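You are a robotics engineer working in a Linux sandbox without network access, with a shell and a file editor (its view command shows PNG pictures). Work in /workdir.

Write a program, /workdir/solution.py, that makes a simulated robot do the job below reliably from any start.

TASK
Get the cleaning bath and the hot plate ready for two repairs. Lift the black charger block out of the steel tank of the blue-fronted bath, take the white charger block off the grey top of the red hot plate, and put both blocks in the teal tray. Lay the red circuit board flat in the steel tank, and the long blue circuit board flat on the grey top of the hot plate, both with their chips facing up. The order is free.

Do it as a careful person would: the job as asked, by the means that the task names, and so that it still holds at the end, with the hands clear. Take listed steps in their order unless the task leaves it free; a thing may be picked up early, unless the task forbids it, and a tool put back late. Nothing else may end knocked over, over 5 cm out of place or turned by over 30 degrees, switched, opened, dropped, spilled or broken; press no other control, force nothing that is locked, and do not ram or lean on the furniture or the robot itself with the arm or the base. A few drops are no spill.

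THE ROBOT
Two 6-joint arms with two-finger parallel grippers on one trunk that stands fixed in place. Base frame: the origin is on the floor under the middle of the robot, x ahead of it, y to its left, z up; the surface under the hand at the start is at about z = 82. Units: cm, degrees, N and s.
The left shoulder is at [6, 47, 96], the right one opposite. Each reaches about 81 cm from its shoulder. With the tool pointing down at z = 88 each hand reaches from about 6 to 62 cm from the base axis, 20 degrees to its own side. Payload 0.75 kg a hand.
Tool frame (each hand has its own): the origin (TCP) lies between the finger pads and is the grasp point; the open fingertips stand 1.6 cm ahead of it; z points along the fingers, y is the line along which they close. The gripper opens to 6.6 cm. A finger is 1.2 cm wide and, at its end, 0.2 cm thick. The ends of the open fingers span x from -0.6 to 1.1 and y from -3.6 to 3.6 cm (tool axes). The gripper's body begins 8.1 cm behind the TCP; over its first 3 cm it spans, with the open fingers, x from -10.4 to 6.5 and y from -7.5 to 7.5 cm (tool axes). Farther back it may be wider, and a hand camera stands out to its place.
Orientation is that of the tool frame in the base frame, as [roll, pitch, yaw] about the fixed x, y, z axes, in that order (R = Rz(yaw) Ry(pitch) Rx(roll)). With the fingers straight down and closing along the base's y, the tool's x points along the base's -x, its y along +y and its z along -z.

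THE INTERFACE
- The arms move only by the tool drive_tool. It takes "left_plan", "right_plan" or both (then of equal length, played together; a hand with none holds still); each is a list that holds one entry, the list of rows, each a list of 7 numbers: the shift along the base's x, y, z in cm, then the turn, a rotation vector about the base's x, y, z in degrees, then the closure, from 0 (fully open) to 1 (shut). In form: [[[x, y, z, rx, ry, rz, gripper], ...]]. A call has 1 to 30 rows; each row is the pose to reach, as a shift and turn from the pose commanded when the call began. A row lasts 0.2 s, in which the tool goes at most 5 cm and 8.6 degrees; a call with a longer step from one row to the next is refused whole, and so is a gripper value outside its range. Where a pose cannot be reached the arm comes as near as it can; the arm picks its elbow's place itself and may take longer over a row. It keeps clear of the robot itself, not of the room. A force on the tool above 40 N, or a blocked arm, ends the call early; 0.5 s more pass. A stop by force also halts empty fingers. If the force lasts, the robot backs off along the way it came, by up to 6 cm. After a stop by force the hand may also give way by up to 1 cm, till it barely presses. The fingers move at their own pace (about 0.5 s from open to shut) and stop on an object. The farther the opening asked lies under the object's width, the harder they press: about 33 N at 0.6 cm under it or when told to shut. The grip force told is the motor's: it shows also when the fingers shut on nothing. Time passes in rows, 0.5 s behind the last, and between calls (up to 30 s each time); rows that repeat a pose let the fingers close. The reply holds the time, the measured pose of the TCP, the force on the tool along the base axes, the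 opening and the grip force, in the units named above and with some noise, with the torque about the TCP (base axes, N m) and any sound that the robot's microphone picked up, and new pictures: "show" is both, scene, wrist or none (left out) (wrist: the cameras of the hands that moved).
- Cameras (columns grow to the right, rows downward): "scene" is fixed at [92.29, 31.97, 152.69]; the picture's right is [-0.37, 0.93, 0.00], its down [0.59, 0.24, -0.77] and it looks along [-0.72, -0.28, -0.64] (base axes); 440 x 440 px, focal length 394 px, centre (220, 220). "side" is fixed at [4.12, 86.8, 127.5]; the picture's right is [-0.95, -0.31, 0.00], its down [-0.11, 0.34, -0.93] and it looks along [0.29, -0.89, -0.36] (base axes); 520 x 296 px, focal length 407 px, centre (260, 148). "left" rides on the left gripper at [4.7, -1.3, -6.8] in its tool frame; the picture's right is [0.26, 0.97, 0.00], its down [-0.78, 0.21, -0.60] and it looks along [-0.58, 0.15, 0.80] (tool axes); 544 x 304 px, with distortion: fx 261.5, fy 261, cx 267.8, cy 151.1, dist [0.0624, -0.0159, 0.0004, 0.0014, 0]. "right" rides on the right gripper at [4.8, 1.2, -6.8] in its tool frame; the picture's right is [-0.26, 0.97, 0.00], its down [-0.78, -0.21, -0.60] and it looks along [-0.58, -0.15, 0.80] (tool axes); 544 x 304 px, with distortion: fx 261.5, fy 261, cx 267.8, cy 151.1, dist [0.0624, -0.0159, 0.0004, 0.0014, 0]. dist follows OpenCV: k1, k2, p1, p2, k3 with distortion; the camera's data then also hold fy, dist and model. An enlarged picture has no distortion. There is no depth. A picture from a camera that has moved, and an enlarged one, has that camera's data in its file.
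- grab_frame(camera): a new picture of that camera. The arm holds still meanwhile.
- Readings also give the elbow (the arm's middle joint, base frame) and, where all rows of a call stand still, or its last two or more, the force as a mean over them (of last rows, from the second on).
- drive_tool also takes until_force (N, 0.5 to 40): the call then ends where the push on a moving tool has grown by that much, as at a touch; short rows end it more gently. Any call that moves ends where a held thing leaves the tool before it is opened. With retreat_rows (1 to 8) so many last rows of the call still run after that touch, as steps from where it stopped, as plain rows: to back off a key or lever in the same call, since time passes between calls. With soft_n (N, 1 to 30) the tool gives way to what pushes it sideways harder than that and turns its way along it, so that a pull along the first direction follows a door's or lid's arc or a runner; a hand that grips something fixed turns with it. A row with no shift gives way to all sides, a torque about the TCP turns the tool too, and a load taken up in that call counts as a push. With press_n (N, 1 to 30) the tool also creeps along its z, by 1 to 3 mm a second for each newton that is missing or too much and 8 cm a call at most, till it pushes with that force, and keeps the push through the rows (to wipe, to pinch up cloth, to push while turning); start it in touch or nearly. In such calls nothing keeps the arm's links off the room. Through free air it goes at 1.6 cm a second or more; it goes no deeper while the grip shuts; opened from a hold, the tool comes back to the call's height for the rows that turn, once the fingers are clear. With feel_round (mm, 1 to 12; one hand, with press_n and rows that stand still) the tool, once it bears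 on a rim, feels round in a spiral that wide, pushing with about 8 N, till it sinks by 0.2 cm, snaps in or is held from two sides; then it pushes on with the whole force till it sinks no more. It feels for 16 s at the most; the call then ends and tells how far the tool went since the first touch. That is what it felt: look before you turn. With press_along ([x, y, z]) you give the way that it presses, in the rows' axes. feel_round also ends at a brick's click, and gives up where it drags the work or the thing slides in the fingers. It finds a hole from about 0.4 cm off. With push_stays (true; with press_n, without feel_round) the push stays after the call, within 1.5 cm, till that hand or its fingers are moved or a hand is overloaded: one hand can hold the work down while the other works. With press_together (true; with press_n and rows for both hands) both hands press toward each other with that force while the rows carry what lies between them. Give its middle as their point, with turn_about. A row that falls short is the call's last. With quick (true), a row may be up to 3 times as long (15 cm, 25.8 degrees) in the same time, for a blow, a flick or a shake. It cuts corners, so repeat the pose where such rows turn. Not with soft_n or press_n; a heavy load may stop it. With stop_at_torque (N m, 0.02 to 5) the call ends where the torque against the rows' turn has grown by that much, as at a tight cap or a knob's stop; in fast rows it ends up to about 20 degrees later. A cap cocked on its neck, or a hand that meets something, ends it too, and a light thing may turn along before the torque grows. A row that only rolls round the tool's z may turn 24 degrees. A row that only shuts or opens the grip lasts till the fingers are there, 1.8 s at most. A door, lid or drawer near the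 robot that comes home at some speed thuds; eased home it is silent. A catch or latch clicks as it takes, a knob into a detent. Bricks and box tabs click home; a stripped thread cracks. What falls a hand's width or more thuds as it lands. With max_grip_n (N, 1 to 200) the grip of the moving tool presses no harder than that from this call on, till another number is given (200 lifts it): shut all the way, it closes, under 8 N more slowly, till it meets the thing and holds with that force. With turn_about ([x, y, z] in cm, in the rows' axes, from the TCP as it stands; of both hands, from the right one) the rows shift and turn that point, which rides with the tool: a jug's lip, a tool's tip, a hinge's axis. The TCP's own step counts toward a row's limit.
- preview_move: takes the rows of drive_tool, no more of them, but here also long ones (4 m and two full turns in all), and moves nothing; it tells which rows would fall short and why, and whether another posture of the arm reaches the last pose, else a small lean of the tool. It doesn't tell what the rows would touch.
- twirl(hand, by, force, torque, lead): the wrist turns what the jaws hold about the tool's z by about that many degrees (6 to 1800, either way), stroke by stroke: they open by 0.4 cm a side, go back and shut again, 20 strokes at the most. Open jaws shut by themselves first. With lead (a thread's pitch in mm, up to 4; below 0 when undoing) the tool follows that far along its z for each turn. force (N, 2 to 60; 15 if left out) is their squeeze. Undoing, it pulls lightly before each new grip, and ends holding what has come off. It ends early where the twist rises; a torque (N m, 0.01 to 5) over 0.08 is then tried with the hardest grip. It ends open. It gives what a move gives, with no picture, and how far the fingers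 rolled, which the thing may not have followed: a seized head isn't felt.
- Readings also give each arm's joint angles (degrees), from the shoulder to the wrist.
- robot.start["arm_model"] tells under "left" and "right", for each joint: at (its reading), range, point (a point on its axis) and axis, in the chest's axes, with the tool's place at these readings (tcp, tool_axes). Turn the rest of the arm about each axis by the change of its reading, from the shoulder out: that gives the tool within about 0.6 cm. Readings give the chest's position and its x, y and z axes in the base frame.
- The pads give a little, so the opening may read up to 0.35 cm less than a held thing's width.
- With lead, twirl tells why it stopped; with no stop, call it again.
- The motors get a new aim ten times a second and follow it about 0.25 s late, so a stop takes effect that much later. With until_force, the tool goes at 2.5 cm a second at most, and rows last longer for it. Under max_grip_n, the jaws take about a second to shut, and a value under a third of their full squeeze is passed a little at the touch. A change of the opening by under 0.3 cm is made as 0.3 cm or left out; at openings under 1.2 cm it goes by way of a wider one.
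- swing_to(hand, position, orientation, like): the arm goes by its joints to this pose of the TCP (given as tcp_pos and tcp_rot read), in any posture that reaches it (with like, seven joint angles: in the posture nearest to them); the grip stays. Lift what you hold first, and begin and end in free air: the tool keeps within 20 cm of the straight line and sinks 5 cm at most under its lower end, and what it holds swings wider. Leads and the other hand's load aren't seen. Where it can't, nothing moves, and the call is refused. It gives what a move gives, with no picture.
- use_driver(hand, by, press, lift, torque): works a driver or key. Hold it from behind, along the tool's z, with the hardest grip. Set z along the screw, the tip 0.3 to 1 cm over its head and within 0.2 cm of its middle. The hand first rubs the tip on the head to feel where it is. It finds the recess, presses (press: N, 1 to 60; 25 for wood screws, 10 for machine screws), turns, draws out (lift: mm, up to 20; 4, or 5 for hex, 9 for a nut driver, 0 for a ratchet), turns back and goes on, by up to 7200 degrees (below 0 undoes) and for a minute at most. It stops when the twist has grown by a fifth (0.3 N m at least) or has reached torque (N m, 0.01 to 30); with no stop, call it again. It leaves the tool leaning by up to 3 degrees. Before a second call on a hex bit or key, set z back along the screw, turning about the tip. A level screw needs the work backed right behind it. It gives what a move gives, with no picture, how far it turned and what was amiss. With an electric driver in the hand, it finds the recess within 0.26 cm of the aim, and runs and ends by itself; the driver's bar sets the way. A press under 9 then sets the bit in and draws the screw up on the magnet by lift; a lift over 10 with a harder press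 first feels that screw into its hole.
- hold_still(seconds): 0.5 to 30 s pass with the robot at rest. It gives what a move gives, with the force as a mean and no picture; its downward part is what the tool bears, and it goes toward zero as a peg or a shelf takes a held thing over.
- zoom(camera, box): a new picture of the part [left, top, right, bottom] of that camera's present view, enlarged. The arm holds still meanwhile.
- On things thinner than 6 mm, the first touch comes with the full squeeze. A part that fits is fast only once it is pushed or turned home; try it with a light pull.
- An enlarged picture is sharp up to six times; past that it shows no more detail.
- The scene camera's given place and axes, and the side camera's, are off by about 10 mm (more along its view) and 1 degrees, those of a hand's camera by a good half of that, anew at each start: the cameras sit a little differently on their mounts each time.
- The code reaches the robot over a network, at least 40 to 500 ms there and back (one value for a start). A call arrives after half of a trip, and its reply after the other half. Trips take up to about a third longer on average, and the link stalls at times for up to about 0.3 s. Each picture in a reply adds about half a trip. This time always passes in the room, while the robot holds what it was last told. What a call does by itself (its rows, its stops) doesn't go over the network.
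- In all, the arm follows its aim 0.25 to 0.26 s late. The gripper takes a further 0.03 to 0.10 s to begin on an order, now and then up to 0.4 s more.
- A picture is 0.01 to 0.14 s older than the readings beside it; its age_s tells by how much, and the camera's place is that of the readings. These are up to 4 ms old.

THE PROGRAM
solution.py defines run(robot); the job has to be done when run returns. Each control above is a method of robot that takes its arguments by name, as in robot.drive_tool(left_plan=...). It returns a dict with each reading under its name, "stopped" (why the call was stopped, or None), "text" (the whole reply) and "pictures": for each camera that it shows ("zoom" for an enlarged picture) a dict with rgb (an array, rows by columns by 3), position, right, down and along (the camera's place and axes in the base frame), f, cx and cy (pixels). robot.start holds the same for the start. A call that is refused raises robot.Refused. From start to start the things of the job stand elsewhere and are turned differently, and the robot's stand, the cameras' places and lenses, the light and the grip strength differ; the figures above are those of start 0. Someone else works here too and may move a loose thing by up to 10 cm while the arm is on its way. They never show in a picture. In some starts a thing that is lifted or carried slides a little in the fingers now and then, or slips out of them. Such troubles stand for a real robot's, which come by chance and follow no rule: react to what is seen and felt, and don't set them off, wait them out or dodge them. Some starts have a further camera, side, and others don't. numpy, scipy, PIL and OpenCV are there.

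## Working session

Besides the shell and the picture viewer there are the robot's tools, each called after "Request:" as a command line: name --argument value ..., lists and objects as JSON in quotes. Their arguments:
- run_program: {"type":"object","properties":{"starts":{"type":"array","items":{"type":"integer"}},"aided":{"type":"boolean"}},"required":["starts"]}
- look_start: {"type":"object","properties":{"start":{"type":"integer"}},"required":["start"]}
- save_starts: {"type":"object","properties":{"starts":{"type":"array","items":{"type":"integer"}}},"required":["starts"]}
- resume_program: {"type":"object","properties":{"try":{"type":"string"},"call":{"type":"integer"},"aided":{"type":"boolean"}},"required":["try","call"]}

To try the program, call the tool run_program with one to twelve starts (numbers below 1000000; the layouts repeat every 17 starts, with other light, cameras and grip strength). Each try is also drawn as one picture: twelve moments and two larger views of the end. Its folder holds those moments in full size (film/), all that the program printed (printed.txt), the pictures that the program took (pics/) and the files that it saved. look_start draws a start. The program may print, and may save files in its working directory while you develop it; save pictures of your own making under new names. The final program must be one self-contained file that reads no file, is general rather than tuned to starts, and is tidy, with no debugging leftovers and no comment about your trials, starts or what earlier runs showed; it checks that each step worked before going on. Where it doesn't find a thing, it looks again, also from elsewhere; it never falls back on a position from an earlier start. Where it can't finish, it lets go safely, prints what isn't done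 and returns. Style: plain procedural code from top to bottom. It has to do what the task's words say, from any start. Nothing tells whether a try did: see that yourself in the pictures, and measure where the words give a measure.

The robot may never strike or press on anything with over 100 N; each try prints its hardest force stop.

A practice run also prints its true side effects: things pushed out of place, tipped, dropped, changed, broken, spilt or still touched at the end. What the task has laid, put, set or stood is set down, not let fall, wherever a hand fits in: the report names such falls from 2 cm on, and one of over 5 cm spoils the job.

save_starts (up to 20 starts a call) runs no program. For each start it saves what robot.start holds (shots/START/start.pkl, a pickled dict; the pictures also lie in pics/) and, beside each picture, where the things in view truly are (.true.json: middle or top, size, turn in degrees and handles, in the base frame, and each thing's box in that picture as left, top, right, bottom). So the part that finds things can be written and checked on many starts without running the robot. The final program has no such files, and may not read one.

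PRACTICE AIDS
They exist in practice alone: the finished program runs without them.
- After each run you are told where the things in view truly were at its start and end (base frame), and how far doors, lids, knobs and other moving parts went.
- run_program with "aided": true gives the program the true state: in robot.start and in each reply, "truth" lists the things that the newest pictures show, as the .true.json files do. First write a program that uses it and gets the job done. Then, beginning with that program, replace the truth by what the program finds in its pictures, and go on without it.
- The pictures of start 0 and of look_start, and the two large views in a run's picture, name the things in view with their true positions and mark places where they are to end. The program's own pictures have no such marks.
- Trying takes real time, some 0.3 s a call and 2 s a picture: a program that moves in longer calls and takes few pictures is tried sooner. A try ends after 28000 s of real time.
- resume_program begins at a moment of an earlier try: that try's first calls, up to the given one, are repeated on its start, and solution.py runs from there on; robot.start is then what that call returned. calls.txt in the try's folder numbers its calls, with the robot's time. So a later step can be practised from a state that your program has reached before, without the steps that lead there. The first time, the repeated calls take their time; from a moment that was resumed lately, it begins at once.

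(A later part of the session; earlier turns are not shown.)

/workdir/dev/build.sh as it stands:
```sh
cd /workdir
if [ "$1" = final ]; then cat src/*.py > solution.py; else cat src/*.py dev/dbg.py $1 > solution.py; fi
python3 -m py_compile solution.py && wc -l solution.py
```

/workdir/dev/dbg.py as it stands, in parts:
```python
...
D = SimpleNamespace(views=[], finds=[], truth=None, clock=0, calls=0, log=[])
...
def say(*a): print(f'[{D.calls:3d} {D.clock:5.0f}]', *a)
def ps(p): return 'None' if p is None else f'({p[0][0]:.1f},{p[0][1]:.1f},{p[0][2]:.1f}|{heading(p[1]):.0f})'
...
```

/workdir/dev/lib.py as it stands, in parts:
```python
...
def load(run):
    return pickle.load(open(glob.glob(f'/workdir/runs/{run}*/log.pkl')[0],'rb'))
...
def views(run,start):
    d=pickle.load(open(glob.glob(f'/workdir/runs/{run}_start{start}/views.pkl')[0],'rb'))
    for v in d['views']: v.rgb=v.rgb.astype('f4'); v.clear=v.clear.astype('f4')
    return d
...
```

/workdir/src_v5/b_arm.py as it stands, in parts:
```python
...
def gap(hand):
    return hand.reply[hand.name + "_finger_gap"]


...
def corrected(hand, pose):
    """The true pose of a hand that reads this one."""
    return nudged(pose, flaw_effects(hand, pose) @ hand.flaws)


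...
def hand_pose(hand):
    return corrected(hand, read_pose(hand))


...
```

Request:
run_program --starts '[506,507,508,509,510,511]' --aided true

```text
start 506: the program ran to its end; ended at 489 s after 286 calls; force stops 1, the hardest at 40 N; side effects: none; picture: runs/026_start506/film.png
truly, at the start (base frame, cm): wall charger middle [36.6, 33.1, 92.5], turned -92.0 degrees; job tray middle [41.0, 5.0, 83.2], turned 0.0 degrees; wall charger middle [35.1, -24.8, 92.5], turned 114.0 degrees; logic board middle [27.3, 11.6, 82.2], turned 71.0 degrees; ultrasonic bath tank top [36.7, 33.0, 91.2], turned -90.0 degrees; logic board middle [38.8, -13.1, 82.2], turned 47.0 degrees; preheater plate top [39.0, -29.0, 91.2], turned -90.0 degrees; ultrasonic bath middle [36.8, 33.0, 89.3], turned -90.0 degrees; ultrasonic bath time dial middle [27.0, 34.0, 86.5], turned to 120.0 degrees (shut 0.0, open 240.0); mended lead left plug middle [52.0, 18.6, 82.6], turned -88.0 degrees; mended lead left half middle [52.1, 12.3, 82.4]; preheater heat dial middle [28.9, -29.3, 85.6], turned to 0.0 degrees (shut 0.0, open 240.0); sleeved splice middle [52.5, 5.5, 82.6], turned -88.0 degrees; preheater middle [39.0, -29.0, 86.6], turned -90.0 degrees; ultrasonic bath cord middle [43.9, 43.1, 83.3]; logic board middle [57.0, 36.0, 82.4], turned -95.0 degrees
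truly, at the end (base frame, cm): wall charger middle [41.0, 9.2, 83.7], turned -127.0 degrees; job tray middle [41.5, 4.8, 83.2], turned -1.0 degrees; wall charger middle [41.0, 0.9, 83.7], turned 139.0 degrees; logic board middle [37.2, 32.5, 91.4], turned 91.0 degrees; ultrasonic bath tank top [36.7, 33.1, 91.2], turned -90.0 degrees; logic board middle [39.3, -28.0, 91.4], turned -8.0 degrees; preheater plate top [39.0, -29.0, 91.2], turned -90.0 degrees; ultrasonic bath time dial middle [27.0, 34.0, 86.5], turned to 120.0 degrees (shut 0.0, open 240.0); ultrasonic bath middle [36.8, 33.1, 89.3], turned -90.0 degrees; preheater power switch middle [29.6, -35.5, 86.0], turned to -12.0 degrees (shut -12.0, open 12.0); preheater heat dial middle [28.9, -29.3, 85.6], turned to 0.0 degrees (shut 0.0, open 240.0); preheater middle [39.0, -29.0, 86.6], turned -90.0 degrees; ultrasonic bath cord middle [43.9, 43.1, 83.4]; ultrasonic bath plug middle [43.6, 52.1, 84.2], turned -88.0 degrees; preheater cord middle [51.1, -33.8, 83.7]; screwdriver middle [50.7, -37.2, 82.6], turned 0.0 degrees
truly, parts that move: ultrasonic bath time dial turns from 0 (shut) to 240 (open) degrees: 120 at the start, 120 to 120 on the way, 120 at the end; preheater heat dial turns from 0 (shut) to 240 (open) degrees: 0 at the start, 0 to 0 on the way, 0 at the end; preheater power switch turns from -12 (shut) to 12 (open) degrees: -12 at the start, -12 to -12 on the way, -12 at the end; ultrasonic bath start button slides from 0 (shut) to 3 (open) mm: -0 at the start, -0 to -0 on the way, -0 at the end; ultrasonic bath stop button slides from 0 (shut) to 3 (open) mm: -0 at the start, -0 to -0 on the way, -0 at the end; board holder screw knob turns from 0 (shut) to 630 (open) degrees: 0 at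 the start, 0 to 0 on the way, 0 at the end; board holder jaw slides from 0 (shut) to 14 (open) mm: 0 at the start, 0 to 0 on the way, 0 at the end
                                                                                                                                                                                                                                                                                                                                                                                                                                                                                                                                                                                                                                                                                                                                                                                                                                                                                                                                                                                                                                                                                                                                                                                                                                                                                                                                                                                                                                                                                                                                                                                                                                                                                                                                                                                                                                                                                                                                                                                                                                                                                                                                                                                                                                                                                                                                            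                            ['white charger:ok', 'LEAN', 'blue board:ok', 'black charger:ok', '!the force on the tool passed i', 'LEAN', 'red board:ok', 'white charger:ok', 'blue board:ok', 'black charger:ok', 'red board:ok'] 286 calls 64 pictures

start 507: the program ran to its end; ended at 437 s after 277 calls; force stops 0; side effects: none; picture: runs/026_start507/film.png
truly, at the start (base frame, cm): wall charger middle [41.6, 33.1, 92.5], turned -92.0 degrees; job tray middle [46.0, 5.0, 83.2], turned 0.0 degrees; wall charger middle [45.8, -32.5, 92.5], turned 24.0 degrees; logic board middle [34.1, 6.8, 82.2], turned -156.0 degrees; ultrasonic bath tank top [41.7, 33.1, 91.2], turned -90.0 degrees; logic board middle [43.0, -11.4, 82.2], turned 53.0 degrees; preheater plate top [44.0, -29.0, 91.2], turned -90.0 degrees; ultrasonic bath stop button middle [32.8, 25.4, 87.0], slid to -0.0 (shut 0.0, open 0.3); ultrasonic bath start button middle [32.8, 29.0, 87.0], slid to -0.0 (shut 0.0, open 0.3); ultrasonic bath middle [41.7, 33.1, 89.3], turned -90.0 degrees; ultrasonic bath time dial middle [32.0, 34.0, 86.5], turned to 120.0 degrees (shut 0.0, open 240.0); mended lead left plug middle [57.0, 18.6, 82.6], turned -88.0 degrees; mended lead left half middle [57.1, 12.3, 82.4]; preheater heat dial middle [34.0, -29.3, 85.6], turned to 0.0 degrees (shut 0.0, open 240.0); ultrasonic bath cord middle [48.9, 43.1, 83.3]; sleeved splice middle [57.5, 5.5, 82.6], turned -88.0 degrees
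truly, at the end (base frame, cm): wall charger middle [45.4, 9.7, 83.7], turned -141.0 degrees; job tray middle [46.0, 5.1, 83.2], turned 0.0 degrees; wall charger middle [45.9, 0.7, 83.7], turned 0.0 degrees; logic board middle [41.9, 32.5, 91.4], turned -90.0 degrees; ultrasonic bath tank top [41.7, 33.1, 91.2], turned -90.0 degrees; logic board middle [44.2, -28.5, 91.4], turned -10.0 degrees; preheater plate top [44.0, -29.0, 91.2], turned -90.0 degrees; preheater power switch middle [34.6, -35.5, 86.0], turned to -12.0 degrees (shut -12.0, open 12.0); preheater heat dial middle [34.0, -29.3, 85.6], turned to 0.0 degrees (shut 0.0, open 240.0); ultrasonic bath middle [41.7, 33.1, 89.3], turned -90.0 degrees; preheater middle [44.0, -29.0, 86.6], turned -90.0 degrees; ultrasonic bath cord middle [48.7, 43.0, 83.0]; ultrasonic bath plug middle [47.8, 52.2, 84.1], turned -86.0 degrees; preheater cord middle [56.1, -33.8, 83.7]; screwdriver middle [55.7, -37.2, 82.6], turned 0.0 degrees
truly, parts that move: ultrasonic bath stop button slides from 0 (shut) to 3 (open) mm: -0 at the start, -0 to -0 on the way, -0 at the end; ultrasonic bath start button slides from 0 (shut) to 3 (open) mm: -0 at the start, -0 to -0 on the way, -0 at the end; ultrasonic bath time dial turns from 0 (shut) to 240 (open) degrees: 120 at the start, 120 to 120 on the way, 120 at the end; preheater heat dial turns from 0 (shut) to 240 (open) degrees: 0 at the start, 0 to 0 on the way, 0 at the end; preheater power switch turns from -12 (shut) to 12 (open) degrees: -12 at the start, -12 to -12 on the way, -12 at the end; board holder screw knob turns from 0 (shut) to 630 (open) degrees: 0 at the start, 0 to 0 on the way, 0 at the end; board holder jaw slides from 0 (shut) to 14 (open) mm: 0 at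 the start, 0 to 0 on the way, 0 at the end
                                                                                                                                                                                                                                                                                                                                                                                                                                                                                                                                                                                                                                                                                                                                                                                                                                                                                                                                                                                                                                                                                                                                                                                                                                                                                                                                                                                                                                                                                                                                                                                                                                                                                                                                                                                                                                                                                                                                                                                                                                                                                                                                                                                                                                                                                                                                                                                                           ['white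 charger:ok', 'LEAN', 'blue board:ok', 'black charger:ok', 'LEAN', 'red board:ok', 'white charger:ok', 'blue board:ok', 'black charger:ok', 'red board:ok'] 277 calls 62 pictures

start 508: the program ran to its end; ended at 527 s after 330 calls; force stops 0; side effects: none; picture: runs/026_start508/film.png
truly, at the start (base frame, cm): wall charger middle [36.6, 28.1, 92.5], turned -92.0 degrees; job tray middle [41.0, 0.0, 83.2], turned 0.0 degrees; wall charger middle [33.8, -31.0, 92.5], turned -65.0 degrees; logic board middle [26.9, 10.3, 82.2], turned -123.0 degrees; ultrasonic bath tank top [36.7, 28.0, 91.2], turned -90.0 degrees; logic board middle [35.1, -21.6, 82.2], turned 88.0 degrees; preheater plate top [39.0, -34.0, 91.2], turned -90.0 degrees; ultrasonic bath stop button middle [27.8, 20.4, 87.0], slid to -0.0 (shut 0.0, open 0.3); ultrasonic bath start button middle [27.8, 24.0, 87.0], slid to -0.0 (shut 0.0, open 0.3); ultrasonic bath middle [36.8, 28.0, 89.3], turned -90.0 degrees; ultrasonic bath time dial middle [27.0, 29.0, 86.5], turned to 120.0 degrees (shut 0.0, open 240.0); preheater heat dial middle [28.9, -34.3, 85.6], turned to 0.0 degrees (shut 0.0, open 240.0); preheater middle [39.0, -34.0, 86.6], turned -90.0 degrees; preheater power switch middle [29.6, -40.5, 86.0], turned to -12.0 degrees (shut -12.0, open 12.0); mended lead left half middle [52.1, 7.3, 82.4]; mended lead left plug middle [52.0, 13.6, 82.6], turned -88.0 degrees
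truly, at the end (base frame, cm): wall charger middle [40.5, 5.3, 83.7], turned -139.0 degrees; job tray middle [41.3, 0.4, 83.2], turned -1.0 degrees; wall charger middle [40.9, -4.0, 83.7], turned -51.0 degrees; logic board middle [36.8, 27.9, 91.4], turned -89.0 degrees; ultrasonic bath tank top [36.7, 28.1, 91.2], turned -90.0 degrees; logic board middle [38.5, -34.3, 91.4], turned 40.0 degrees; preheater plate top [39.0, -34.0, 91.2], turned -90.0 degrees; ultrasonic bath time dial middle [27.0, 29.0, 86.5], turned to 120.0 degrees (shut 0.0, open 240.0); preheater power switch middle [29.6, -40.5, 86.0], turned to -12.0 degrees (shut -12.0, open 12.0); preheater heat dial middle [28.9, -34.3, 85.6], turned to 0.0 degrees (shut 0.0, open 240.0); ultrasonic bath middle [36.8, 28.1, 89.3], turned -90.0 degrees; preheater middle [39.0, -34.0, 86.6], turned -90.0 degrees; ultrasonic bath plug middle [43.1, 47.0, 84.1], turned -87.0 degrees; ultrasonic bath cord middle [43.8, 38.0, 83.1]; preheater cord middle [51.1, -38.8, 83.7]; screwdriver middle [50.7, -42.2, 82.6], turned 0.0 degrees
truly, parts that move: ultrasonic bath stop button slides from 0 (shut) to 3 (open) mm: -0 at the start, -0 to -0 on the way, -0 at the end; ultrasonic bath start button slides from 0 (shut) to 3 (open) mm: -0 at the start, -0 to -0 on the way, -0 at the end; ultrasonic bath time dial turns from 0 (shut) to 240 (open) degrees: 120 at the start, 120 to 120 on the way, 120 at the end; preheater heat dial turns from 0 (shut) to 240 (open) degrees: 0 at the start, 0 to 0 on the way, 0 at the end; preheater power switch turns from -12 (shut) to 12 (open) degrees: -12 at the start, -12 to -12 on the way, -12 at the end; board holder screw knob turns from 0 (shut) to 630 (open) degrees: 0 at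 the start, 0 to 0 on the way, 0 at the end; board holder jaw slides from 0 (shut) to 14 (open) mm: 0 at the start, 0 to 0 on the way, 0 at the end
                                                                                                                                                                                                                                                                                                                                                                                                                                                                                                                                                                                                                                                                                                                                                                                                                                                                                                                                                                                                                                                                                                                                                                                                                                                                                                                                                                                                                                                                                                                                                                                                                                                                                                                                                                                                                                                                                                                                                                                                                                                                                                                                                                                                                                                                                                                                            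                                                       ['white charger:ok', 'slid', 'blue board:ok', 'black charger:ok', 'slid', 'LEAN', 'red board:ok', 'white charger:ok', 'blue board:ok', 'black charger:ok', 'red board:ok'] 330 calls 73 pictures

start 509: the program ran to its end; ended at 537 s after 295 calls; force stops 0; side effects: none; picture: runs/026_start509/film.png
truly, at the start (base frame, cm): wall charger middle [41.6, 33.1, 92.5], turned -92.0 degrees; job tray middle [46.0, 5.0, 83.2], turned 0.0 degrees; wall charger middle [47.7, -32.0, 92.5], turned 108.0 degrees; logic board middle [31.1, 13.4, 82.2], turned -11.0 degrees; ultrasonic bath tank top [41.7, 33.1, 91.2], turned -90.0 degrees; logic board middle [35.7, -13.5, 82.2], turned -20.0 degrees; preheater plate top [44.0, -29.0, 91.2], turned -90.0 degrees; preheater heat dial middle [34.0, -29.3, 85.6], turned to 0.0 degrees (shut 0.0, open 240.0); preheater middle [44.0, -29.0, 86.6], turned -90.0 degrees; ultrasonic bath stop button middle [32.8, 25.4, 87.0], slid to -0.0 (shut 0.0, open 0.3); ultrasonic bath start button middle [32.8, 29.0, 87.0], slid to -0.0 (shut 0.0, open 0.3); preheater power switch middle [34.6, -35.5, 86.0], turned to -12.0 degrees (shut -12.0, open 12.0); ultrasonic bath time dial middle [32.0, 34.0, 86.5], turned to 120.0 degrees (shut 0.0, open 240.0); tweezers middle [57.0, -18.0, 82.4], turned -80.0 degrees; ultrasonic bath middle [41.7, 33.1, 89.3], turned -90.0 degrees; mended lead right plug middle [58.0, -7.6, 82.6], turned -88.0 degrees
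truly, at the end (base frame, cm): wall charger middle [45.7, 9.8, 83.7], turned -129.0 degrees; job tray middle [46.4, 4.8, 83.2], turned 0.0 degrees; wall charger middle [46.5, 0.8, 83.7], turned 143.0 degrees; logic board middle [42.2, 33.4, 91.4], turned -89.0 degrees; ultrasonic bath tank top [41.7, 33.1, 91.2], turned -90.0 degrees; logic board middle [43.8, -29.9, 91.4], turned -19.0 degrees; preheater plate top [44.0, -29.0, 91.2], turned -90.0 degrees; ultrasonic bath time dial middle [32.0, 34.0, 86.5], turned to 120.0 degrees (shut 0.0, open 240.0); preheater power switch middle [34.6, -35.5, 86.0], turned to -12.0 degrees (shut -12.0, open 12.0); ultrasonic bath start button middle [32.8, 29.0, 87.0], slid to -0.0 (shut 0.0, open 0.3); preheater heat dial middle [34.0, -29.3, 85.6], turned to 0.0 degrees (shut 0.0, open 240.0); ultrasonic bath stop button middle [32.8, 25.4, 87.0], slid to -0.0 (shut 0.0, open 0.3); ultrasonic bath middle [41.8, 33.1, 89.3], turned -90.0 degrees; preheater middle [44.0, -29.0, 86.6], turned -90.0 degrees; ultrasonic bath cord middle [48.7, 43.0, 83.0]; ultrasonic bath plug middle [47.8, 52.2, 84.0], turned -86.0 degrees
truly, parts that move: preheater heat dial turns from 0 (shut) to 240 (open) degrees: 0 at the start, 0 to 0 on the way, 0 at the end; ultrasonic bath stop button slides from 0 (shut) to 3 (open) mm: -0 at the start, -0 to -0 on the way, -0 at the end; ultrasonic bath start button slides from 0 (shut) to 3 (open) mm: -0 at the start, -0 to -0 on the way, -0 at the end; preheater power switch turns from -12 (shut) to 12 (open) degrees: -12 at the start, -12 to -12 on the way, -12 at the end; ultrasonic bath time dial turns from 0 (shut) to 240 (open) degrees: 120 at the start, 120 to 120 on the way, 120 at the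 end; board holder screw knob turns from 0 (shut) to 630 (open) degrees: 0 at the start, 0 to 0 on the way, 0 at the end
                                                                                                                                                                                                                                                                                                                                                                                                                                                                                                                                                                                                                                                                                                                                                                                                                                                                                                                                                                                                                                                                                                                                                                                                                                                                                                                                                                                                                                                                                                                                                                                                                                                                                                                                                                                                                                                                                                                                                                                                                                                                                                                                                                                                                                                                                                                                                                       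               ['white charger:ok', 'LEAN', 'moved? blue board', 'blue board:ok', 'black charger:ok', 'LEAN', 'red board:ok', 'white charger:ok', 'blue board:ok', 'black charger:ok', 'red board:ok'] 295 calls 66 pictures

start 510: the program ran to its end; ended at 569 s after 374 calls; force stops 0; side effects: none; picture: runs/026_start510/film.png
truly, at the start (base frame, cm): wall charger middle [36.6, 38.1, 92.5], turned -92.0 degrees; job tray middle [42.0, 10.5, 83.4], turned 2.0 degrees; wall charger middle [42.3, -25.5, 92.5], turned -34.0 degrees; logic board middle [31.4, 6.2, 82.2], turned 177.0 degrees; ultrasonic bath tank top [36.7, 38.1, 91.2], turned -90.0 degrees; logic board middle [30.5, -7.5, 82.2], turned 76.0 degrees; preheater plate top [39.0, -24.0, 91.2], turned -90.0 degrees; preheater middle [39.0, -24.0, 86.6], turned -90.0 degrees; preheater heat dial middle [29.0, -24.3, 85.6], turned to 0.0 degrees (shut 0.0, open 240.0); ultrasonic bath stop button middle [27.8, 30.4, 87.0], slid to -0.0 (shut 0.0, open 0.3); tweezers middle [52.0, -13.0, 82.4], turned -80.0 degrees; mended lead right plug middle [53.0, -2.6, 82.6], turned -88.0 degrees; preheater power switch middle [29.6, -30.5, 86.0], turned to -12.0 degrees (shut -12.0, open 12.0); ultrasonic bath start button middle [27.8, 34.0, 87.0], slid to -0.0 (shut 0.0, open 0.3); mended lead right half middle [52.9, 3.7, 82.4]; ultrasonic bath middle [36.7, 38.1, 89.3], turned -90.0 degrees
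truly, at the end (base frame, cm): wall charger middle [42.2, 18.5, 83.8], turned -138.0 degrees; job tray middle [42.7, 13.8, 83.4], turned 0.0 degrees; wall charger middle [42.6, 8.1, 83.8], turned 1.0 degrees; logic board middle [36.8, 39.0, 91.4], turned -89.0 degrees; ultrasonic bath tank top [36.7, 38.1, 91.2], turned -90.0 degrees; logic board middle [39.5, -23.6, 91.4], turned -21.0 degrees; preheater plate top [39.0, -24.0, 91.2], turned -90.0 degrees; ultrasonic bath middle [36.8, 38.1, 89.3], turned -90.0 degrees; preheater power switch middle [29.6, -30.5, 86.0], turned to -12.0 degrees (shut -12.0, open 12.0); preheater heat dial middle [29.0, -24.3, 85.6], turned to 0.0 degrees (shut 0.0, open 240.0); preheater middle [39.0, -24.0, 86.6], turned -90.0 degrees; ultrasonic bath cord middle [43.9, 48.1, 83.3]; ultrasonic bath plug middle [43.5, 57.1, 84.2], turned -87.0 degrees; screwdriver middle [50.7, -32.2, 82.6], turned 0.0 degrees; preheater cord middle [51.1, -28.8, 83.7]; preheater plug middle [56.1, -34.0, 84.3], turned -90.0 degrees
truly, parts that move: preheater heat dial turns from 0 (shut) to 240 (open) degrees: 0 at the start, 0 to 0 on the way, 0 at the end; ultrasonic bath stop button slides from 0 (shut) to 3 (open) mm: -0 at the start, -0 to -0 on the way, -0 at the end; preheater power switch turns from -12 (shut) to 12 (open) degrees: -12 at the start, -12 to -12 on the way, -12 at the end; ultrasonic bath start button slides from 0 (shut) to 3 (open) mm: -0 at the start, -0 to -0 on the way, -0 at the end; ultrasonic bath time dial turns from 0 (shut) to 240 (open) degrees: 120 at the start, 120 to 120 on the way, 120 at the end; board holder screw knob turns from 0 (shut) to 630 (open) degrees: 0 at the start, 0 to 0 on the way, 0 at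 the end; board holder jaw slides from 0 (shut) to 14 (open) mm: 0 at the start, 0 to 0 on the way, 0 at the end
                                                                                                                                                                                                                                                                                                                                                                                                                                                                                                                                                                                                                                                                                                                                                                                                                                                                                                                                                                                                                                                                                                                                                                                                                                                                                                                                                                                                                                                                                                                                                                                                                                                                                                                                                                                                                                                                                                                                                                                                                                                                                                                                                                                                                                                                                                                             ['white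 charger:ok', 'slid', '! the held thing left the tool;', '! the held thing left the tool;', 'blue board:ok', 'black charger:ok', 'slid', 'LEAN', 'red board:ok', 'white charger:ok', 'blue board:ok', 'black charger:ok', 'red board:ok'] 374 calls 78 pictures

start 511: the program ran to its end; ended at 441 s after 277 calls; force stops 0; side effects: none; picture: runs/026_start511/film.png
truly, at the start (base frame, cm): wall charger middle [41.6, 33.1, 92.5], turned -92.0 degrees; job tray middle [46.0, 5.0, 83.2], turned 0.0 degrees; wall charger middle [38.5, -31.2, 92.5], turned -146.0 degrees; logic board middle [32.4, 6.8, 82.2], turned 145.0 degrees; ultrasonic bath tank top [41.7, 33.1, 91.2], turned -90.0 degrees; logic board middle [32.0, -12.8, 82.2], turned 161.0 degrees; preheater plate top [44.0, -29.0, 91.2], turned -90.0 degrees; preheater heat dial middle [34.0, -29.3, 85.6], turned to 0.0 degrees (shut 0.0, open 240.0); preheater middle [44.0, -29.0, 86.6], turned -90.0 degrees; preheater power switch middle [34.6, -35.5, 86.0], turned to -12.0 degrees (shut -12.0, open 12.0); ultrasonic bath time dial middle [32.0, 34.0, 86.5], turned to 120.0 degrees (shut 0.0, open 240.0); ultrasonic bath middle [41.7, 33.1, 89.3], turned -90.0 degrees; tweezers middle [57.0, -18.0, 82.4], turned -80.0 degrees; mended lead right plug middle [58.0, -7.6, 82.6], turned -88.0 degrees; preheater cord middle [56.1, -33.8, 83.7]; pry tool middle [61.0, -18.9, 82.3], turned -94.0 degrees
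truly, at the end (base frame, cm): wall charger middle [45.2, 9.0, 83.7], turned -132.0 degrees; job tray middle [45.5, 4.9, 83.2], turned -1.0 degrees; wall charger middle [45.6, -0.6, 83.7], turned 179.0 degrees; logic board middle [42.1, 33.1, 91.4], turned 92.0 degrees; ultrasonic bath tank top [41.7, 33.1, 91.2], turned -90.0 degrees; logic board middle [44.1, -29.0, 91.4], turned 160.0 degrees; preheater plate top [44.1, -29.0, 91.2], turned -90.0 degrees; ultrasonic bath time dial middle [32.0, 34.0, 86.5], turned to 120.0 degrees (shut 0.0, open 240.0); preheater power switch middle [34.7, -35.5, 86.0], turned to -12.0 degrees (shut -12.0, open 12.0); preheater heat dial middle [34.1, -29.3, 85.6], turned to 0.0 degrees (shut 0.0, open 240.0); ultrasonic bath middle [41.7, 33.1, 89.3], turned -90.0 degrees; preheater middle [44.1, -29.0, 86.6], turned -90.0 degrees; ultrasonic bath cord middle [48.8, 43.1, 83.1]; ultrasonic bath plug middle [48.1, 52.0, 84.1], turned -88.0 degrees; preheater cord middle [56.2, -33.8, 83.7]; screwdriver middle [55.7, -37.2, 82.6], turned 0.0 degrees
truly, parts that move: preheater heat dial turns from 0 (shut) to 240 (open) degrees: 0 at the start, 0 to 0 on the way, 0 at the end; preheater power switch turns from -12 (shut) to 12 (open) degrees: -12 at the start, -12 to -12 on the way, -12 at the end; ultrasonic bath time dial turns from 0 (shut) to 240 (open) degrees: 120 at the start, 120 to 120 on the way, 120 at the end; ultrasonic bath start button slides from 0 (shut) to 3 (open) mm: -0 at the start, -0 to -0 on the way, -0 at the end; ultrasonic bath stop button slides from 0 (shut) to 3 (open) mm: -0 at the start, -0 to -0 on the way, -0 at the end; board holder screw knob turns from 0 (shut) to 630 (open) degrees: 0 at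 the start, 0 to 0 on the way, 0 at the end; board holder jaw slides from 0 (shut) to 14 (open) mm: 0 at the start, 0 to 0 on the way, 0 at the end
                                                                                                                                                                                                                                                                                                                                                                                                                                                                                                                                                                                                                                                                                                                                                                                                                                                                                                                                                                                                                                                                                                                                                                                                                                                                                                                                                                                                                                                                                                                                                                                                                                                                                                                                                                                                                                                                                                                                                                                                                                                                                                                                                                                                                                                                                                                                            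                                                               ['white charger:ok', 'LEAN', 'blue board:ok', 'black charger:ok', 'LEAN', 'red board:ok', 'white charger:ok', 'blue board:ok', 'black charger:ok', 'red board:ok'] 277 calls 63 pictures
```

```bash
cd /workdir; cat > dev/trayway.py <<'E'
import pickle,sys,glob,numpy as np
for f in sorted(glob.glob(sys.argv[1]+'/views.pkl')):
    d=pickle.load(open(f,'rb')); last=None; out=[]; pc=0
    for v in d['views']:
        t=[np.array(t['centre'][:2]) for t in v.truth or [] if t['name']=='job tray']
        if t:
            if last is not None and np.linalg.norm(t[0]-last)>float(sys.argv[2]): out.append(f'{pc}-{v.call}:{(t[0]-last).round(1).tolist()}')
            last=t[0]; pc=v.call
    print(f.split('/')[-2],*out)
E
python3 dev/trayway.py 'runs/026_start510' 0.25; grep -v "^ *$" runs/026_start510/printed.txt | awk '/\] prop /{f=1} f&&/TRUTH|prop |touch|squeezed|NOT CONF|!!|carried|slide|missed|DROP|find tray|grip /{print} /DELIVERED blue/{exit}' | sed -E 's/ +/ /g' | cut -c1-215; echo; grep -v "^ *$" runs/026_start506/printed.txt | grep -B8 -A6 "force on the tool" | sed -E 's/ +/ /g' | cut -c1-150 | head -24
```

```text
026_start510 89-109:[-0.9, -0.6] 165-187:[1.0, 0.7] 195-208:[0.2, 1.2] 216-242:[0.2, 1.8] 255-278:[0.2, 0.2]
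[148 231] prop (41.0,-2.6,83.7|95) (41.0,-2.6,83.7|95) from (30.6,-5.8,82.7|165)
[148 231] DROP blue board back 3 at (39.4,-3.1,85.6|106) for (41.0,-2.6,84.4|95)
[154 242] find tray v[38] r14 0.66/0.88 (40.9,10.4,82.0|3) rise 0.0 0.4s
[160 251] TRUTH blue board (39.2,-3.7,82.0|104) slope 0 [([41.1, 9.9, 83.4], 6.0, 1), ([31.4, 6.2, 82.2], 177.0, 0), ([38.9, -3.8, 83.8], 21.0, 17)]
[160 251] grip 1.3 (array([-1., 0., 0.]), np.float64(-0.0), np.float64(0.0)) 6.6 0.0s
[167 264] touch from (37.8,-2.9,83.8|112) err [ 0.05 0.06 0.52 0.15 -0.29 0.16] F [-1.8, -3.5, 6.5]
[170 267] touched at (37.9,-2.7,82.7|112) F [5.3, 7.3, 12.2]
[171 269] squeezed 4.18 32.9 (37.8,-2.6,82.7|112) F [-1.5, -2.1, 9.6]
[171 269] prop (40.8,-2.1,83.7|93) (40.8,-2.8,83.4|93) from (37.7,-3.0,82.7|112)
[175 276] touch from (40.9,-2.5,84.6|93) err [ 0.08 -0.38 0.73 0.33 -0.96 0.23] F [-12.8, -15.4, -1.4]
[179 280] touched at (40.9,-2.2,83.3|93) F [9.0, 8.4, -1.9]
[180 282] squeezed 4.47 29.9 (40.8,-2.2,83.3|94) F [10.6, 11.2, 0.2]
[180 282] put blue board grip [0. 0. 0.] cost 0.4
[181 284] !! TEXT ['stopped in row 5 (right hand): the held thing left the tool; the commanded pose is now the measured one']
[187 293] find tray v[43] r14 0.76/0.90 (41.7,10.7,82.0|-0) rise 0.4 0.4s
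[190 297] TRUTH blue board (40.2,-4.6,82.0|92) slope 0 [([42.1, 10.6, 83.4], 1.0, 1), ([31.4, 6.2, 82.2], 177.0, 0), ([41.0, -4.6, 82.2], 4.0, 0)]
[190 297] grip 0.7 (array([0., 0., 0.]), np.float64(-0.0), np.float64(0.0)) 6.6 0.0s
[197 307] touch from (40.3,-4.1,83.9|90) err [ 0.02 0.16 0.15 -0.01 0.06 -0.2 ] F [-5.1, -6.9, 4.0]
[200 310] touched at (40.4,-4.0,82.8|90) F [-7.5, -9.3, 7.5]
[201 312] squeezed 4.51 32.5 (40.4,-3.9,82.8|90) F [11.5, 14.0, 13.6]
[201 312] prop (40.9,-1.8,83.7|90) (40.9,-1.5,83.8|90) from (40.3,-4.3,82.8|90)
[202 315] !! TEXT ['stopped in row 7 (right hand): the held thing left the tool; the commanded pose is now the measured one']
[208 324] find tray v[47] r14 0.69/0.82 (42.0,11.9,82.0|-0) rise 0.4 0.4s
[211 327] TRUTH blue board (40.5,-3.1,82.0|89) slope 0 [([42.3, 11.8, 83.4], 1.0, 1), ([31.4, 6.2, 82.2], 177.0, 0), ([41.3, -3.1, 82.2], 1.0, 0)]
[211 327] grip 1.3 (array([0., 0., 0.]), np.float64(-0.0), np.float64(0.0)) 6.6 0.0s
[218 338] touch from (40.7,-2.9,83.6|91) err [-0.06 0.01 -0.08 -0.19 0.15 0.27] F [6.2, 8.2, 4.5]
[221 341] touched at (40.8,-2.9,82.8|91) F [-14.2, -18.1, 8.7]
[222 343] squeezed 4.49 32.1 (41.0,-2.8,82.8|91) F [6.4, 8.7, 13.7]
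[222 343] prop (41.2,-0.6,83.7|90) (41.2,-0.5,83.7|90) from (40.7,-2.9,82.8|91)
[226 349] touch from (41.3,-0.6,84.1|90) err [ 0.05 0. 0.27 0.27 -0.38 -0.04] F [17.4, 18.8, -2.4]
[230 353] touched at (41.1,-0.7,83.7|90) F [-6.3, -7.7, -6.4]
[231 355] squeezed 4.49 30.4 (41.2,-0.7,83.8|90) F [-5.3, -7.1, 0.2]
[231 355] put blue board grip [0. 0. 0.] cost 0.3
[232 359] touch from (38.6,-23.8,93.0|69) err [ 0.1 0.37 0.88 0.15 -0.46 0.36] F [7.4, 4.9, 5.6]
[236 363] touched at (38.7,-23.7,91.6|69) F [-4.8, -2.6, 1.1]
[236 363] carried 0.41
[242 371] TRUTH blue board (38.7,-23.6,91.2|67) slope 0 [([42.5, 13.6, 83.4], 0.0, 1), ([31.4, 6.2, 82.2], 177.0, 0), ([39.5, -23.6, 91.4], -21.0, 0)]

[222 379] find red board v[50] r1.4 0.70/0.68 (26.7,11.2,82.0|161) rise 0.0 0.1s
[223 382] steer (26.7,11.2,84.7|-19) err [-0.05 0.05 -0.04 0.03 -0.05 0.12] F [0.4, -3.2, 7.0]
[224 382] find red board v[51] r1.4 0.66/0.65 (26.7,11.2,82.0|160) rise 0.0 0.1s
[224 382] opening 6.6 gap 6.6 0.1 (26.6,11.2,84.7|-19)
[225 383] steer (26.7,11.2,83.7|-20) err [-0. 0.01 0.04 0.3 0.16 0.15] F [0.6, -0.9, 6.0]
[226 385] steer (26.7,11.2,82.9|-20) err [ 0.08 -0.14 0.06 -0.11 -0.13 0.07] F [2.1, -2.7, 6.8]
[226 385] touch from (26.7,11.0,83.0|-20) err [ 0.08 -0.14 0.06 -0.11 -0.13 0.07] F [2.1, -2.7, 6.8]
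[229 388] touched at (26.7,11.0,82.2|-21) F [-2.1, 2.2, 16.6]
[230 390] !! TEXT ['stopped in row 4 (left hand): the force on the tool passed its limit at 40 N (the readings are from after the stop); the commanded
[231 392] opening 3.6 gap 4.49 31.1 (26.7,11.0,82.2|-20)
[231 392] squeezed 4.49 31.1 (26.7,11.0,82.2|-20) F [-2.3, 4.0, -0.3]
[231 392] prop (31.3,7.7,83.7|180) (31.5,7.7,83.7|-0) from (26.7,11.0,82.2|-20)
[231 392] DROP red board back 1 at (31.5,7.7,85.2|-0) for (31.5,7.7,84.0|-0)
red board: dropped on purpose
[232 394] opening 5.6 gap 5.59 0.0 (31.6,7.8,85.3|-0)
--
[285 485] find red board v[63] r14 1.01/1.00 (36.2,32.1,91.2|-179) rise -0.8 0.3s
[285 485] TRUTH red board (36.3,32.2,91.2|-180) slope 0 [([41.5, 4.8, 83.2], -1.0, 0), ([37.2, 32.5, 91.4], 91.0, 2), ([39.3, -28.0, 91.4], -8.0, 0)]
[285 485] DELIVERED red board (36.3,32.2,91.2|-180)
[286 489] travel left (22.0,36.0,110.0|-0) -> (22.0,36.0,110.0|-0) err [ 0.67 -0.34 0.56 -0.11 -0.23 -0.16] gap 6.57
black charger to the tray: done
white charger to the tray: done
red board to the bath: done
blue board to the hot plate: done
```

```bash
cd /workdir; cat > dev/x_trace.py <<'E'

# ---- experiment: true places after each move of the regrip
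TR = dict(on=0)
_drive0, _deeper0, _carry0 = drive, take_deeper, carry
def trace(hand):
    hand.robot.grab_frame(camera='scene')
    b = min((t for t in D.truth if t['name'] == 'logic board'), key=lambda t: np.linalg.norm(np.array(t['centre']) - hand_pose(hand)[0]))
    p = hand_pose(hand)
    say('TR hand', ps(p), 'lean', round(np.degrees(np.arccos(-p[1][2, 2]))), 'aim', ps(corrected(hand, hand.aim)), 'gap', gap(hand), 'board', b['centre'], b['yaw'], b['tilt'], 'tray', [(t['centre'][:2], t['yaw']) for t in D.truth if t['name'] == 'job tray'])
def drive(hand, poses, openings=None):
    try: _drive0(hand, poses, openings)
    finally:
        if TR['on']: trace(hand)
def take_deeper(hand, things, thing):
    TR['on'] = 1; trace(hand)
    try: _deeper0(hand, things, thing)
    finally: TR['on'] = 0
def carry(hand, things, pose):
    r = _carry0(hand, things, pose); trace(hand); return r
E
sh dev/build.sh dev/x_trace.py
```

```text
1252 solution.py
```

Request:
run_program --starts '[510,527,503]' --aided true

```text
start 510: the program ran to its end; ended at 418 s after 288 calls; force stops 0; side effects: none; picture: runs/027_start510/film.png
truly, at the start (base frame, cm): wall charger middle [36.6, 38.1, 92.5], turned -92.0 degrees; job tray middle [42.0, 10.5, 83.4], turned 2.0 degrees; wall charger middle [42.3, -25.5, 92.5], turned -34.0 degrees; logic board middle [31.4, 6.2, 82.2], turned 177.0 degrees; ultrasonic bath tank top [36.7, 38.1, 91.2], turned -90.0 degrees; logic board middle [30.5, -7.5, 82.2], turned 76.0 degrees; preheater plate top [39.0, -24.0, 91.2], turned -90.0 degrees; preheater middle [39.0, -24.0, 86.6], turned -90.0 degrees; preheater heat dial middle [29.0, -24.3, 85.6], turned to 0.0 degrees (shut 0.0, open 240.0); ultrasonic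 bath stop button middle [27.8, 30.4, 87.0], slid to -0.0 (shut 0.0, open 0.3); tweezers middle [52.0, -13.0, 82.4], turned -80.0 degrees; mended lead right plug middle [53.0, -2.6, 82.6], turned -88.0 degrees; preheater power switch middle [29.6, -30.5, 86.0], turned to -12.0 degrees (shut -12.0, open 12.0); ultrasonic bath start button middle [27.8, 34.0, 87.0], slid to -0.0 (shut 0.0, open 0.3); mended lead right half middle [52.9, 3.7, 82.4]; ultrasonic bath middle [36.7, 38.1, 89.3], turned -90.0 degrees
truly, at the end (base frame, cm): wall charger middle [41.0, 14.5, 83.8], turned -123.0 degrees; job tray middle [41.9, 9.1, 83.4], turned 8.0 degrees; wall charger middle [42.8, 5.3, 83.8], turned 0.0 degrees; logic board middle [36.9, 38.8, 91.4], turned -89.0 degrees; ultrasonic bath tank top [36.7, 38.1, 91.2], turned -90.0 degrees; logic board middle [39.7, -24.3, 91.4], turned 48.0 degrees; preheater plate top [39.0, -24.0, 91.2], turned -90.0 degrees; ultrasonic bath middle [36.7, 38.1, 89.3], turned -90.0 degrees; preheater power switch middle [29.6, -30.5, 86.0], turned to -12.0 degrees (shut -12.0, open 12.0); preheater heat dial middle [29.0, -24.3, 85.6], turned to 0.0 degrees (shut 0.0, open 240.0); preheater middle [39.0, -24.0, 86.6], turned -90.0 degrees; ultrasonic bath cord middle [43.8, 48.0, 83.0]; ultrasonic bath plug middle [42.9, 57.1, 84.1], turned -86.0 degrees; screwdriver middle [50.7, -32.2, 82.6], turned 0.0 degrees; preheater cord middle [51.1, -28.8, 83.7]; preheater plug middle [56.1, -34.0, 84.3], turned -90.0 degrees
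truly, parts that move: preheater heat dial turns from 0 (shut) to 240 (open) degrees: 0 at the start, 0 to 0 on the way, 0 at the end; ultrasonic bath stop button slides from 0 (shut) to 3 (open) mm: -0 at the start, -0 to -0 on the way, -0 at the end; preheater power switch turns from -12 (shut) to 12 (open) degrees: -12 at the start, -12 to -12 on the way, -12 at the end; ultrasonic bath start button slides from 0 (shut) to 3 (open) mm: -0 at the start, -0 to -0 on the way, -0 at the end; ultrasonic bath time dial turns from 0 (shut) to 240 (open) degrees: 120 at the start, 120 to 120 on the way, 120 at the end; board holder screw knob turns from 0 (shut) to 630 (open) degrees: 0 at the start, 0 to 0 on the way, 0 at the end; board holder jaw slides from 0 (shut) to 14 (open) mm: 0 at the start, 0 to 0 on the way, 0 at the end
                                                                                                                                                                                                                                                                                                                                                                                                                                                                                                                                                                                                                                                                                                                                                                                                                                                                                                                                                                                                                                                                                                                                                                                                                                                                                                                                                                                                                                                                                                                                                                                                                      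                                                                                                                                                                                                                                                                                                                                                                                                                                                                                                                                                                                                                                                                                                                                                                                             ['white charger:ok', 'blue board:ok', 'black charger:ok', 'slid', 'red board:ok', 'white charger:ok', 'blue board:ok', 'black charger:ok', 'red board:ok'] 288 calls 56 pictures

start 527: the program ran to its end; ended at 521 s after 315 calls; force stops 0; side effects: none; picture: runs/027_start527/film.png
truly, at the start (base frame, cm): wall charger middle [36.6, 38.1, 92.5], turned -92.0 degrees; job tray middle [42.0, 10.5, 83.4], turned 1.0 degrees; wall charger middle [42.3, -25.5, 92.5], turned -34.0 degrees; logic board middle [31.4, 6.2, 82.2], turned 177.0 degrees; ultrasonic bath tank top [36.7, 38.0, 91.2], turned -90.0 degrees; logic board middle [30.5, -7.5, 82.2], turned 76.0 degrees; preheater plate top [39.0, -24.0, 91.2], turned -90.0 degrees; preheater middle [39.0, -24.0, 86.6], turned -90.0 degrees; ultrasonic bath stop button middle [27.8, 30.4, 87.0], slid to -0.0 (shut 0.0, open 0.3); preheater heat dial middle [28.9, -24.3, 85.6], turned to 0.0 degrees (shut 0.0, open 240.0); ultrasonic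 bath start button middle [27.8, 34.0, 87.0], slid to -0.0 (shut 0.0, open 0.3); mended lead right plug middle [53.0, -2.6, 82.6], turned -88.0 degrees; tweezers middle [52.0, -13.0, 82.4], turned -80.0 degrees; mended lead right half middle [52.9, 3.6, 82.4]; ultrasonic bath middle [36.8, 38.0, 89.3], turned -90.0 degrees; preheater power switch middle [29.6, -30.5, 86.0], turned to -12.0 degrees (shut -12.0, open 12.0)
truly, at the end (base frame, cm): wall charger middle [44.8, 16.3, 83.8], turned -126.0 degrees; job tray middle [44.6, 12.0, 83.4], turned 3.0 degrees; wall charger middle [43.8, 5.9, 83.8], turned 1.0 degrees; logic board middle [35.9, 38.7, 91.4], turned -89.0 degrees; ultrasonic bath tank top [36.7, 38.1, 91.2], turned -90.0 degrees; logic board middle [39.4, -23.4, 91.4], turned 100.0 degrees; preheater plate top [39.0, -24.0, 91.2], turned -90.0 degrees; ultrasonic bath middle [36.8, 38.1, 89.3], turned -90.0 degrees; preheater power switch middle [29.6, -30.5, 86.0], turned to -12.0 degrees (shut -12.0, open 12.0); preheater heat dial middle [28.9, -24.3, 85.6], turned to 0.0 degrees (shut 0.0, open 240.0); preheater middle [39.0, -24.0, 86.6], turned -90.0 degrees; ultrasonic bath cord middle [43.8, 48.0, 83.1]; ultrasonic bath plug middle [43.2, 57.0, 84.1], turned -88.0 degrees; screwdriver middle [50.7, -32.2, 82.6], turned 0.0 degrees; preheater cord middle [51.1, -28.8, 83.7]; preheater plug middle [56.0, -34.0, 84.3], turned -90.0 degrees
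truly, parts that move: ultrasonic bath stop button slides from 0 (shut) to 3 (open) mm: -0 at the start, -0 to -0 on the way, -0 at the end; preheater heat dial turns from 0 (shut) to 240 (open) degrees: 0 at the start, 0 to 0 on the way, 0 at the end; ultrasonic bath start button slides from 0 (shut) to 3 (open) mm: -0 at the start, -0 to -0 on the way, -0 at the end; preheater power switch turns from -12 (shut) to 12 (open) degrees: -12 at the start, -12 to -12 on the way, -12 at the end; ultrasonic bath time dial turns from 0 (shut) to 240 (open) degrees: 120 at the start, 120 to 120 on the way, 120 at the end; bench power supply voltage dial turns from 0 (shut) to 240 (open) degrees: 0 at the start, 0 to 0 on the way, 0 at the end; board holder screw knob turns from 0 (shut) to 630 (open) degrees: 0 at the start, 0 to 0 on the way, 0 at the end; board holder jaw slides from 0 (shut) to 14 (open) mm: 0 at the start, 0 to 0 on the way, 0 at the end
                                                                                                                                                                                                                                                                                                                                                                                                                                                                                                                                                                                                                                                                                                                                                                                                                                                                                                                                                                                                                                                                                                                                                                                                                                                                                                                                                                                                                                                                                          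                                                                                                                                                                                                                                                                                                                                                                                                                                                                                                                                                                                                                                                                                                                                                                                                                                                                                      ['white charger:ok', 'slid', '!: the held thing left the tool', 'blue board:ok', 'black charger:ok', 'red board:ok', 'white charger:ok', 'blue board:ok', 'black charger:ok', 'red board:ok'] 315 calls 62 pictures

start 503: the program ran to its end; ended at 558 s after 318 calls; force stops 0; side effects: none; picture: runs/027_start503/film.png
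truly, at the start (base frame, cm): wall charger middle [36.6, 33.1, 92.5], turned -92.0 degrees; job tray middle [41.0, 5.0, 83.2], turned 0.0 degrees; wall charger middle [41.3, -30.8, 92.5], turned -84.0 degrees; logic board middle [29.1, 4.5, 82.2], turned -25.0 degrees; ultrasonic bath tank top [36.7, 33.0, 91.2], turned -90.0 degrees; logic board middle [33.9, -16.2, 82.2], turned 93.0 degrees; preheater plate top [39.0, -29.0, 91.2], turned -90.0 degrees; ultrasonic bath stop button middle [27.8, 25.4, 87.0], slid to -0.0 (shut 0.0, open 0.3); ultrasonic bath start button middle [27.8, 29.0, 87.0], slid to -0.0 (shut 0.0, open 0.3); ultrasonic bath middle [36.8, 33.0, 89.3], turned -90.0 degrees; mended lead left half middle [52.1, 12.3, 82.4]; ultrasonic bath time dial middle [27.0, 34.0, 86.5], turned to 120.0 degrees (shut 0.0, open 240.0); mended lead left plug middle [52.0, 18.6, 82.6], turned -88.0 degrees; preheater heat dial middle [28.9, -29.3, 85.6], turned to 0.0 degrees (shut 0.0, open 240.0); sleeved splice middle [52.5, 5.5, 82.6], turned -88.0 degrees; preheater middle [39.0, -29.0, 86.6], turned -90.0 degrees
truly, at the end (base frame, cm): wall charger middle [40.4, 10.6, 83.7], turned -120.0 degrees; job tray middle [41.2, 5.8, 83.2], turned -1.0 degrees; wall charger middle [41.2, 1.9, 83.7], turned -40.0 degrees; logic board middle [37.4, 32.9, 91.4], turned 91.0 degrees; ultrasonic bath tank top [36.7, 33.1, 91.2], turned -90.0 degrees; logic board middle [38.2, -29.2, 91.4], turned 70.0 degrees; preheater plate top [39.0, -29.0, 91.2], turned -90.0 degrees; ultrasonic bath time dial middle [27.0, 34.0, 86.5], turned to 120.0 degrees (shut 0.0, open 240.0); ultrasonic bath start button middle [27.8, 29.0, 87.0], slid to -0.0 (shut 0.0, open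 0.3); preheater power switch middle [29.6, -35.5, 86.0], turned to -12.0 degrees (shut -12.0, open 12.0); ultrasonic bath middle [36.8, 33.1, 89.3], turned -90.0 degrees; ultrasonic bath stop button middle [27.8, 25.4, 87.0], slid to -0.0 (shut 0.0, open 0.3); preheater heat dial middle [28.9, -29.3, 85.6], turned to 0.0 degrees (shut 0.0, open 240.0); preheater middle [39.0, -29.0, 86.6], turned -90.0 degrees; ultrasonic bath cord middle [43.9, 43.1, 83.3]; ultrasonic bath plug middle [43.5, 52.1, 84.2], turned -87.0 degrees
truly, parts that move: ultrasonic bath stop button slides from 0 (shut) to 3 (open) mm: -0 at the start, -0 to -0 on the way, -0 at the end; ultrasonic bath start button slides from 0 (shut) to 3 (open) mm: -0 at the start, -0 to -0 on the way, -0 at the end; ultrasonic bath time dial turns from 0 (shut) to 240 (open) degrees: 120 at the start, 120 to 120 on the way, 120 at the end; preheater heat dial turns from 0 (shut) to 240 (open) degrees: 0 at the start, 0 to 0 on the way, 0 at the end; preheater power switch turns from -12 (shut) to 12 (open) degrees: -12 at the start, -12 to -12 on the way, -12 at the end; board holder screw knob turns from 0 (shut) to 630 (open) degrees: 0 at the start, 0 to 0 on the way, 0 at the end
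                                                                                                                                                                                                                                                                                                                                                                                                                                                                                                                                                                                                                                                                                                                                                                                                                                                                                                                                                                                                                                                                                                                                                                                                                                                                                                                                                                                                                                                                                                                                                                                                                                                                                                                                                                                                                                                                                                                                                                                                                                                                                                                                                                                                                                                                                                                                                                                ['white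 charger:ok', 'slid', 'blue board:ok', 'black charger:ok', '!the held thing left the tool; ', 'red board:ok', 'white charger:ok', 'blue board:ok', 'black charger:ok', 'red board:ok'] 318 calls 60 pictures
```

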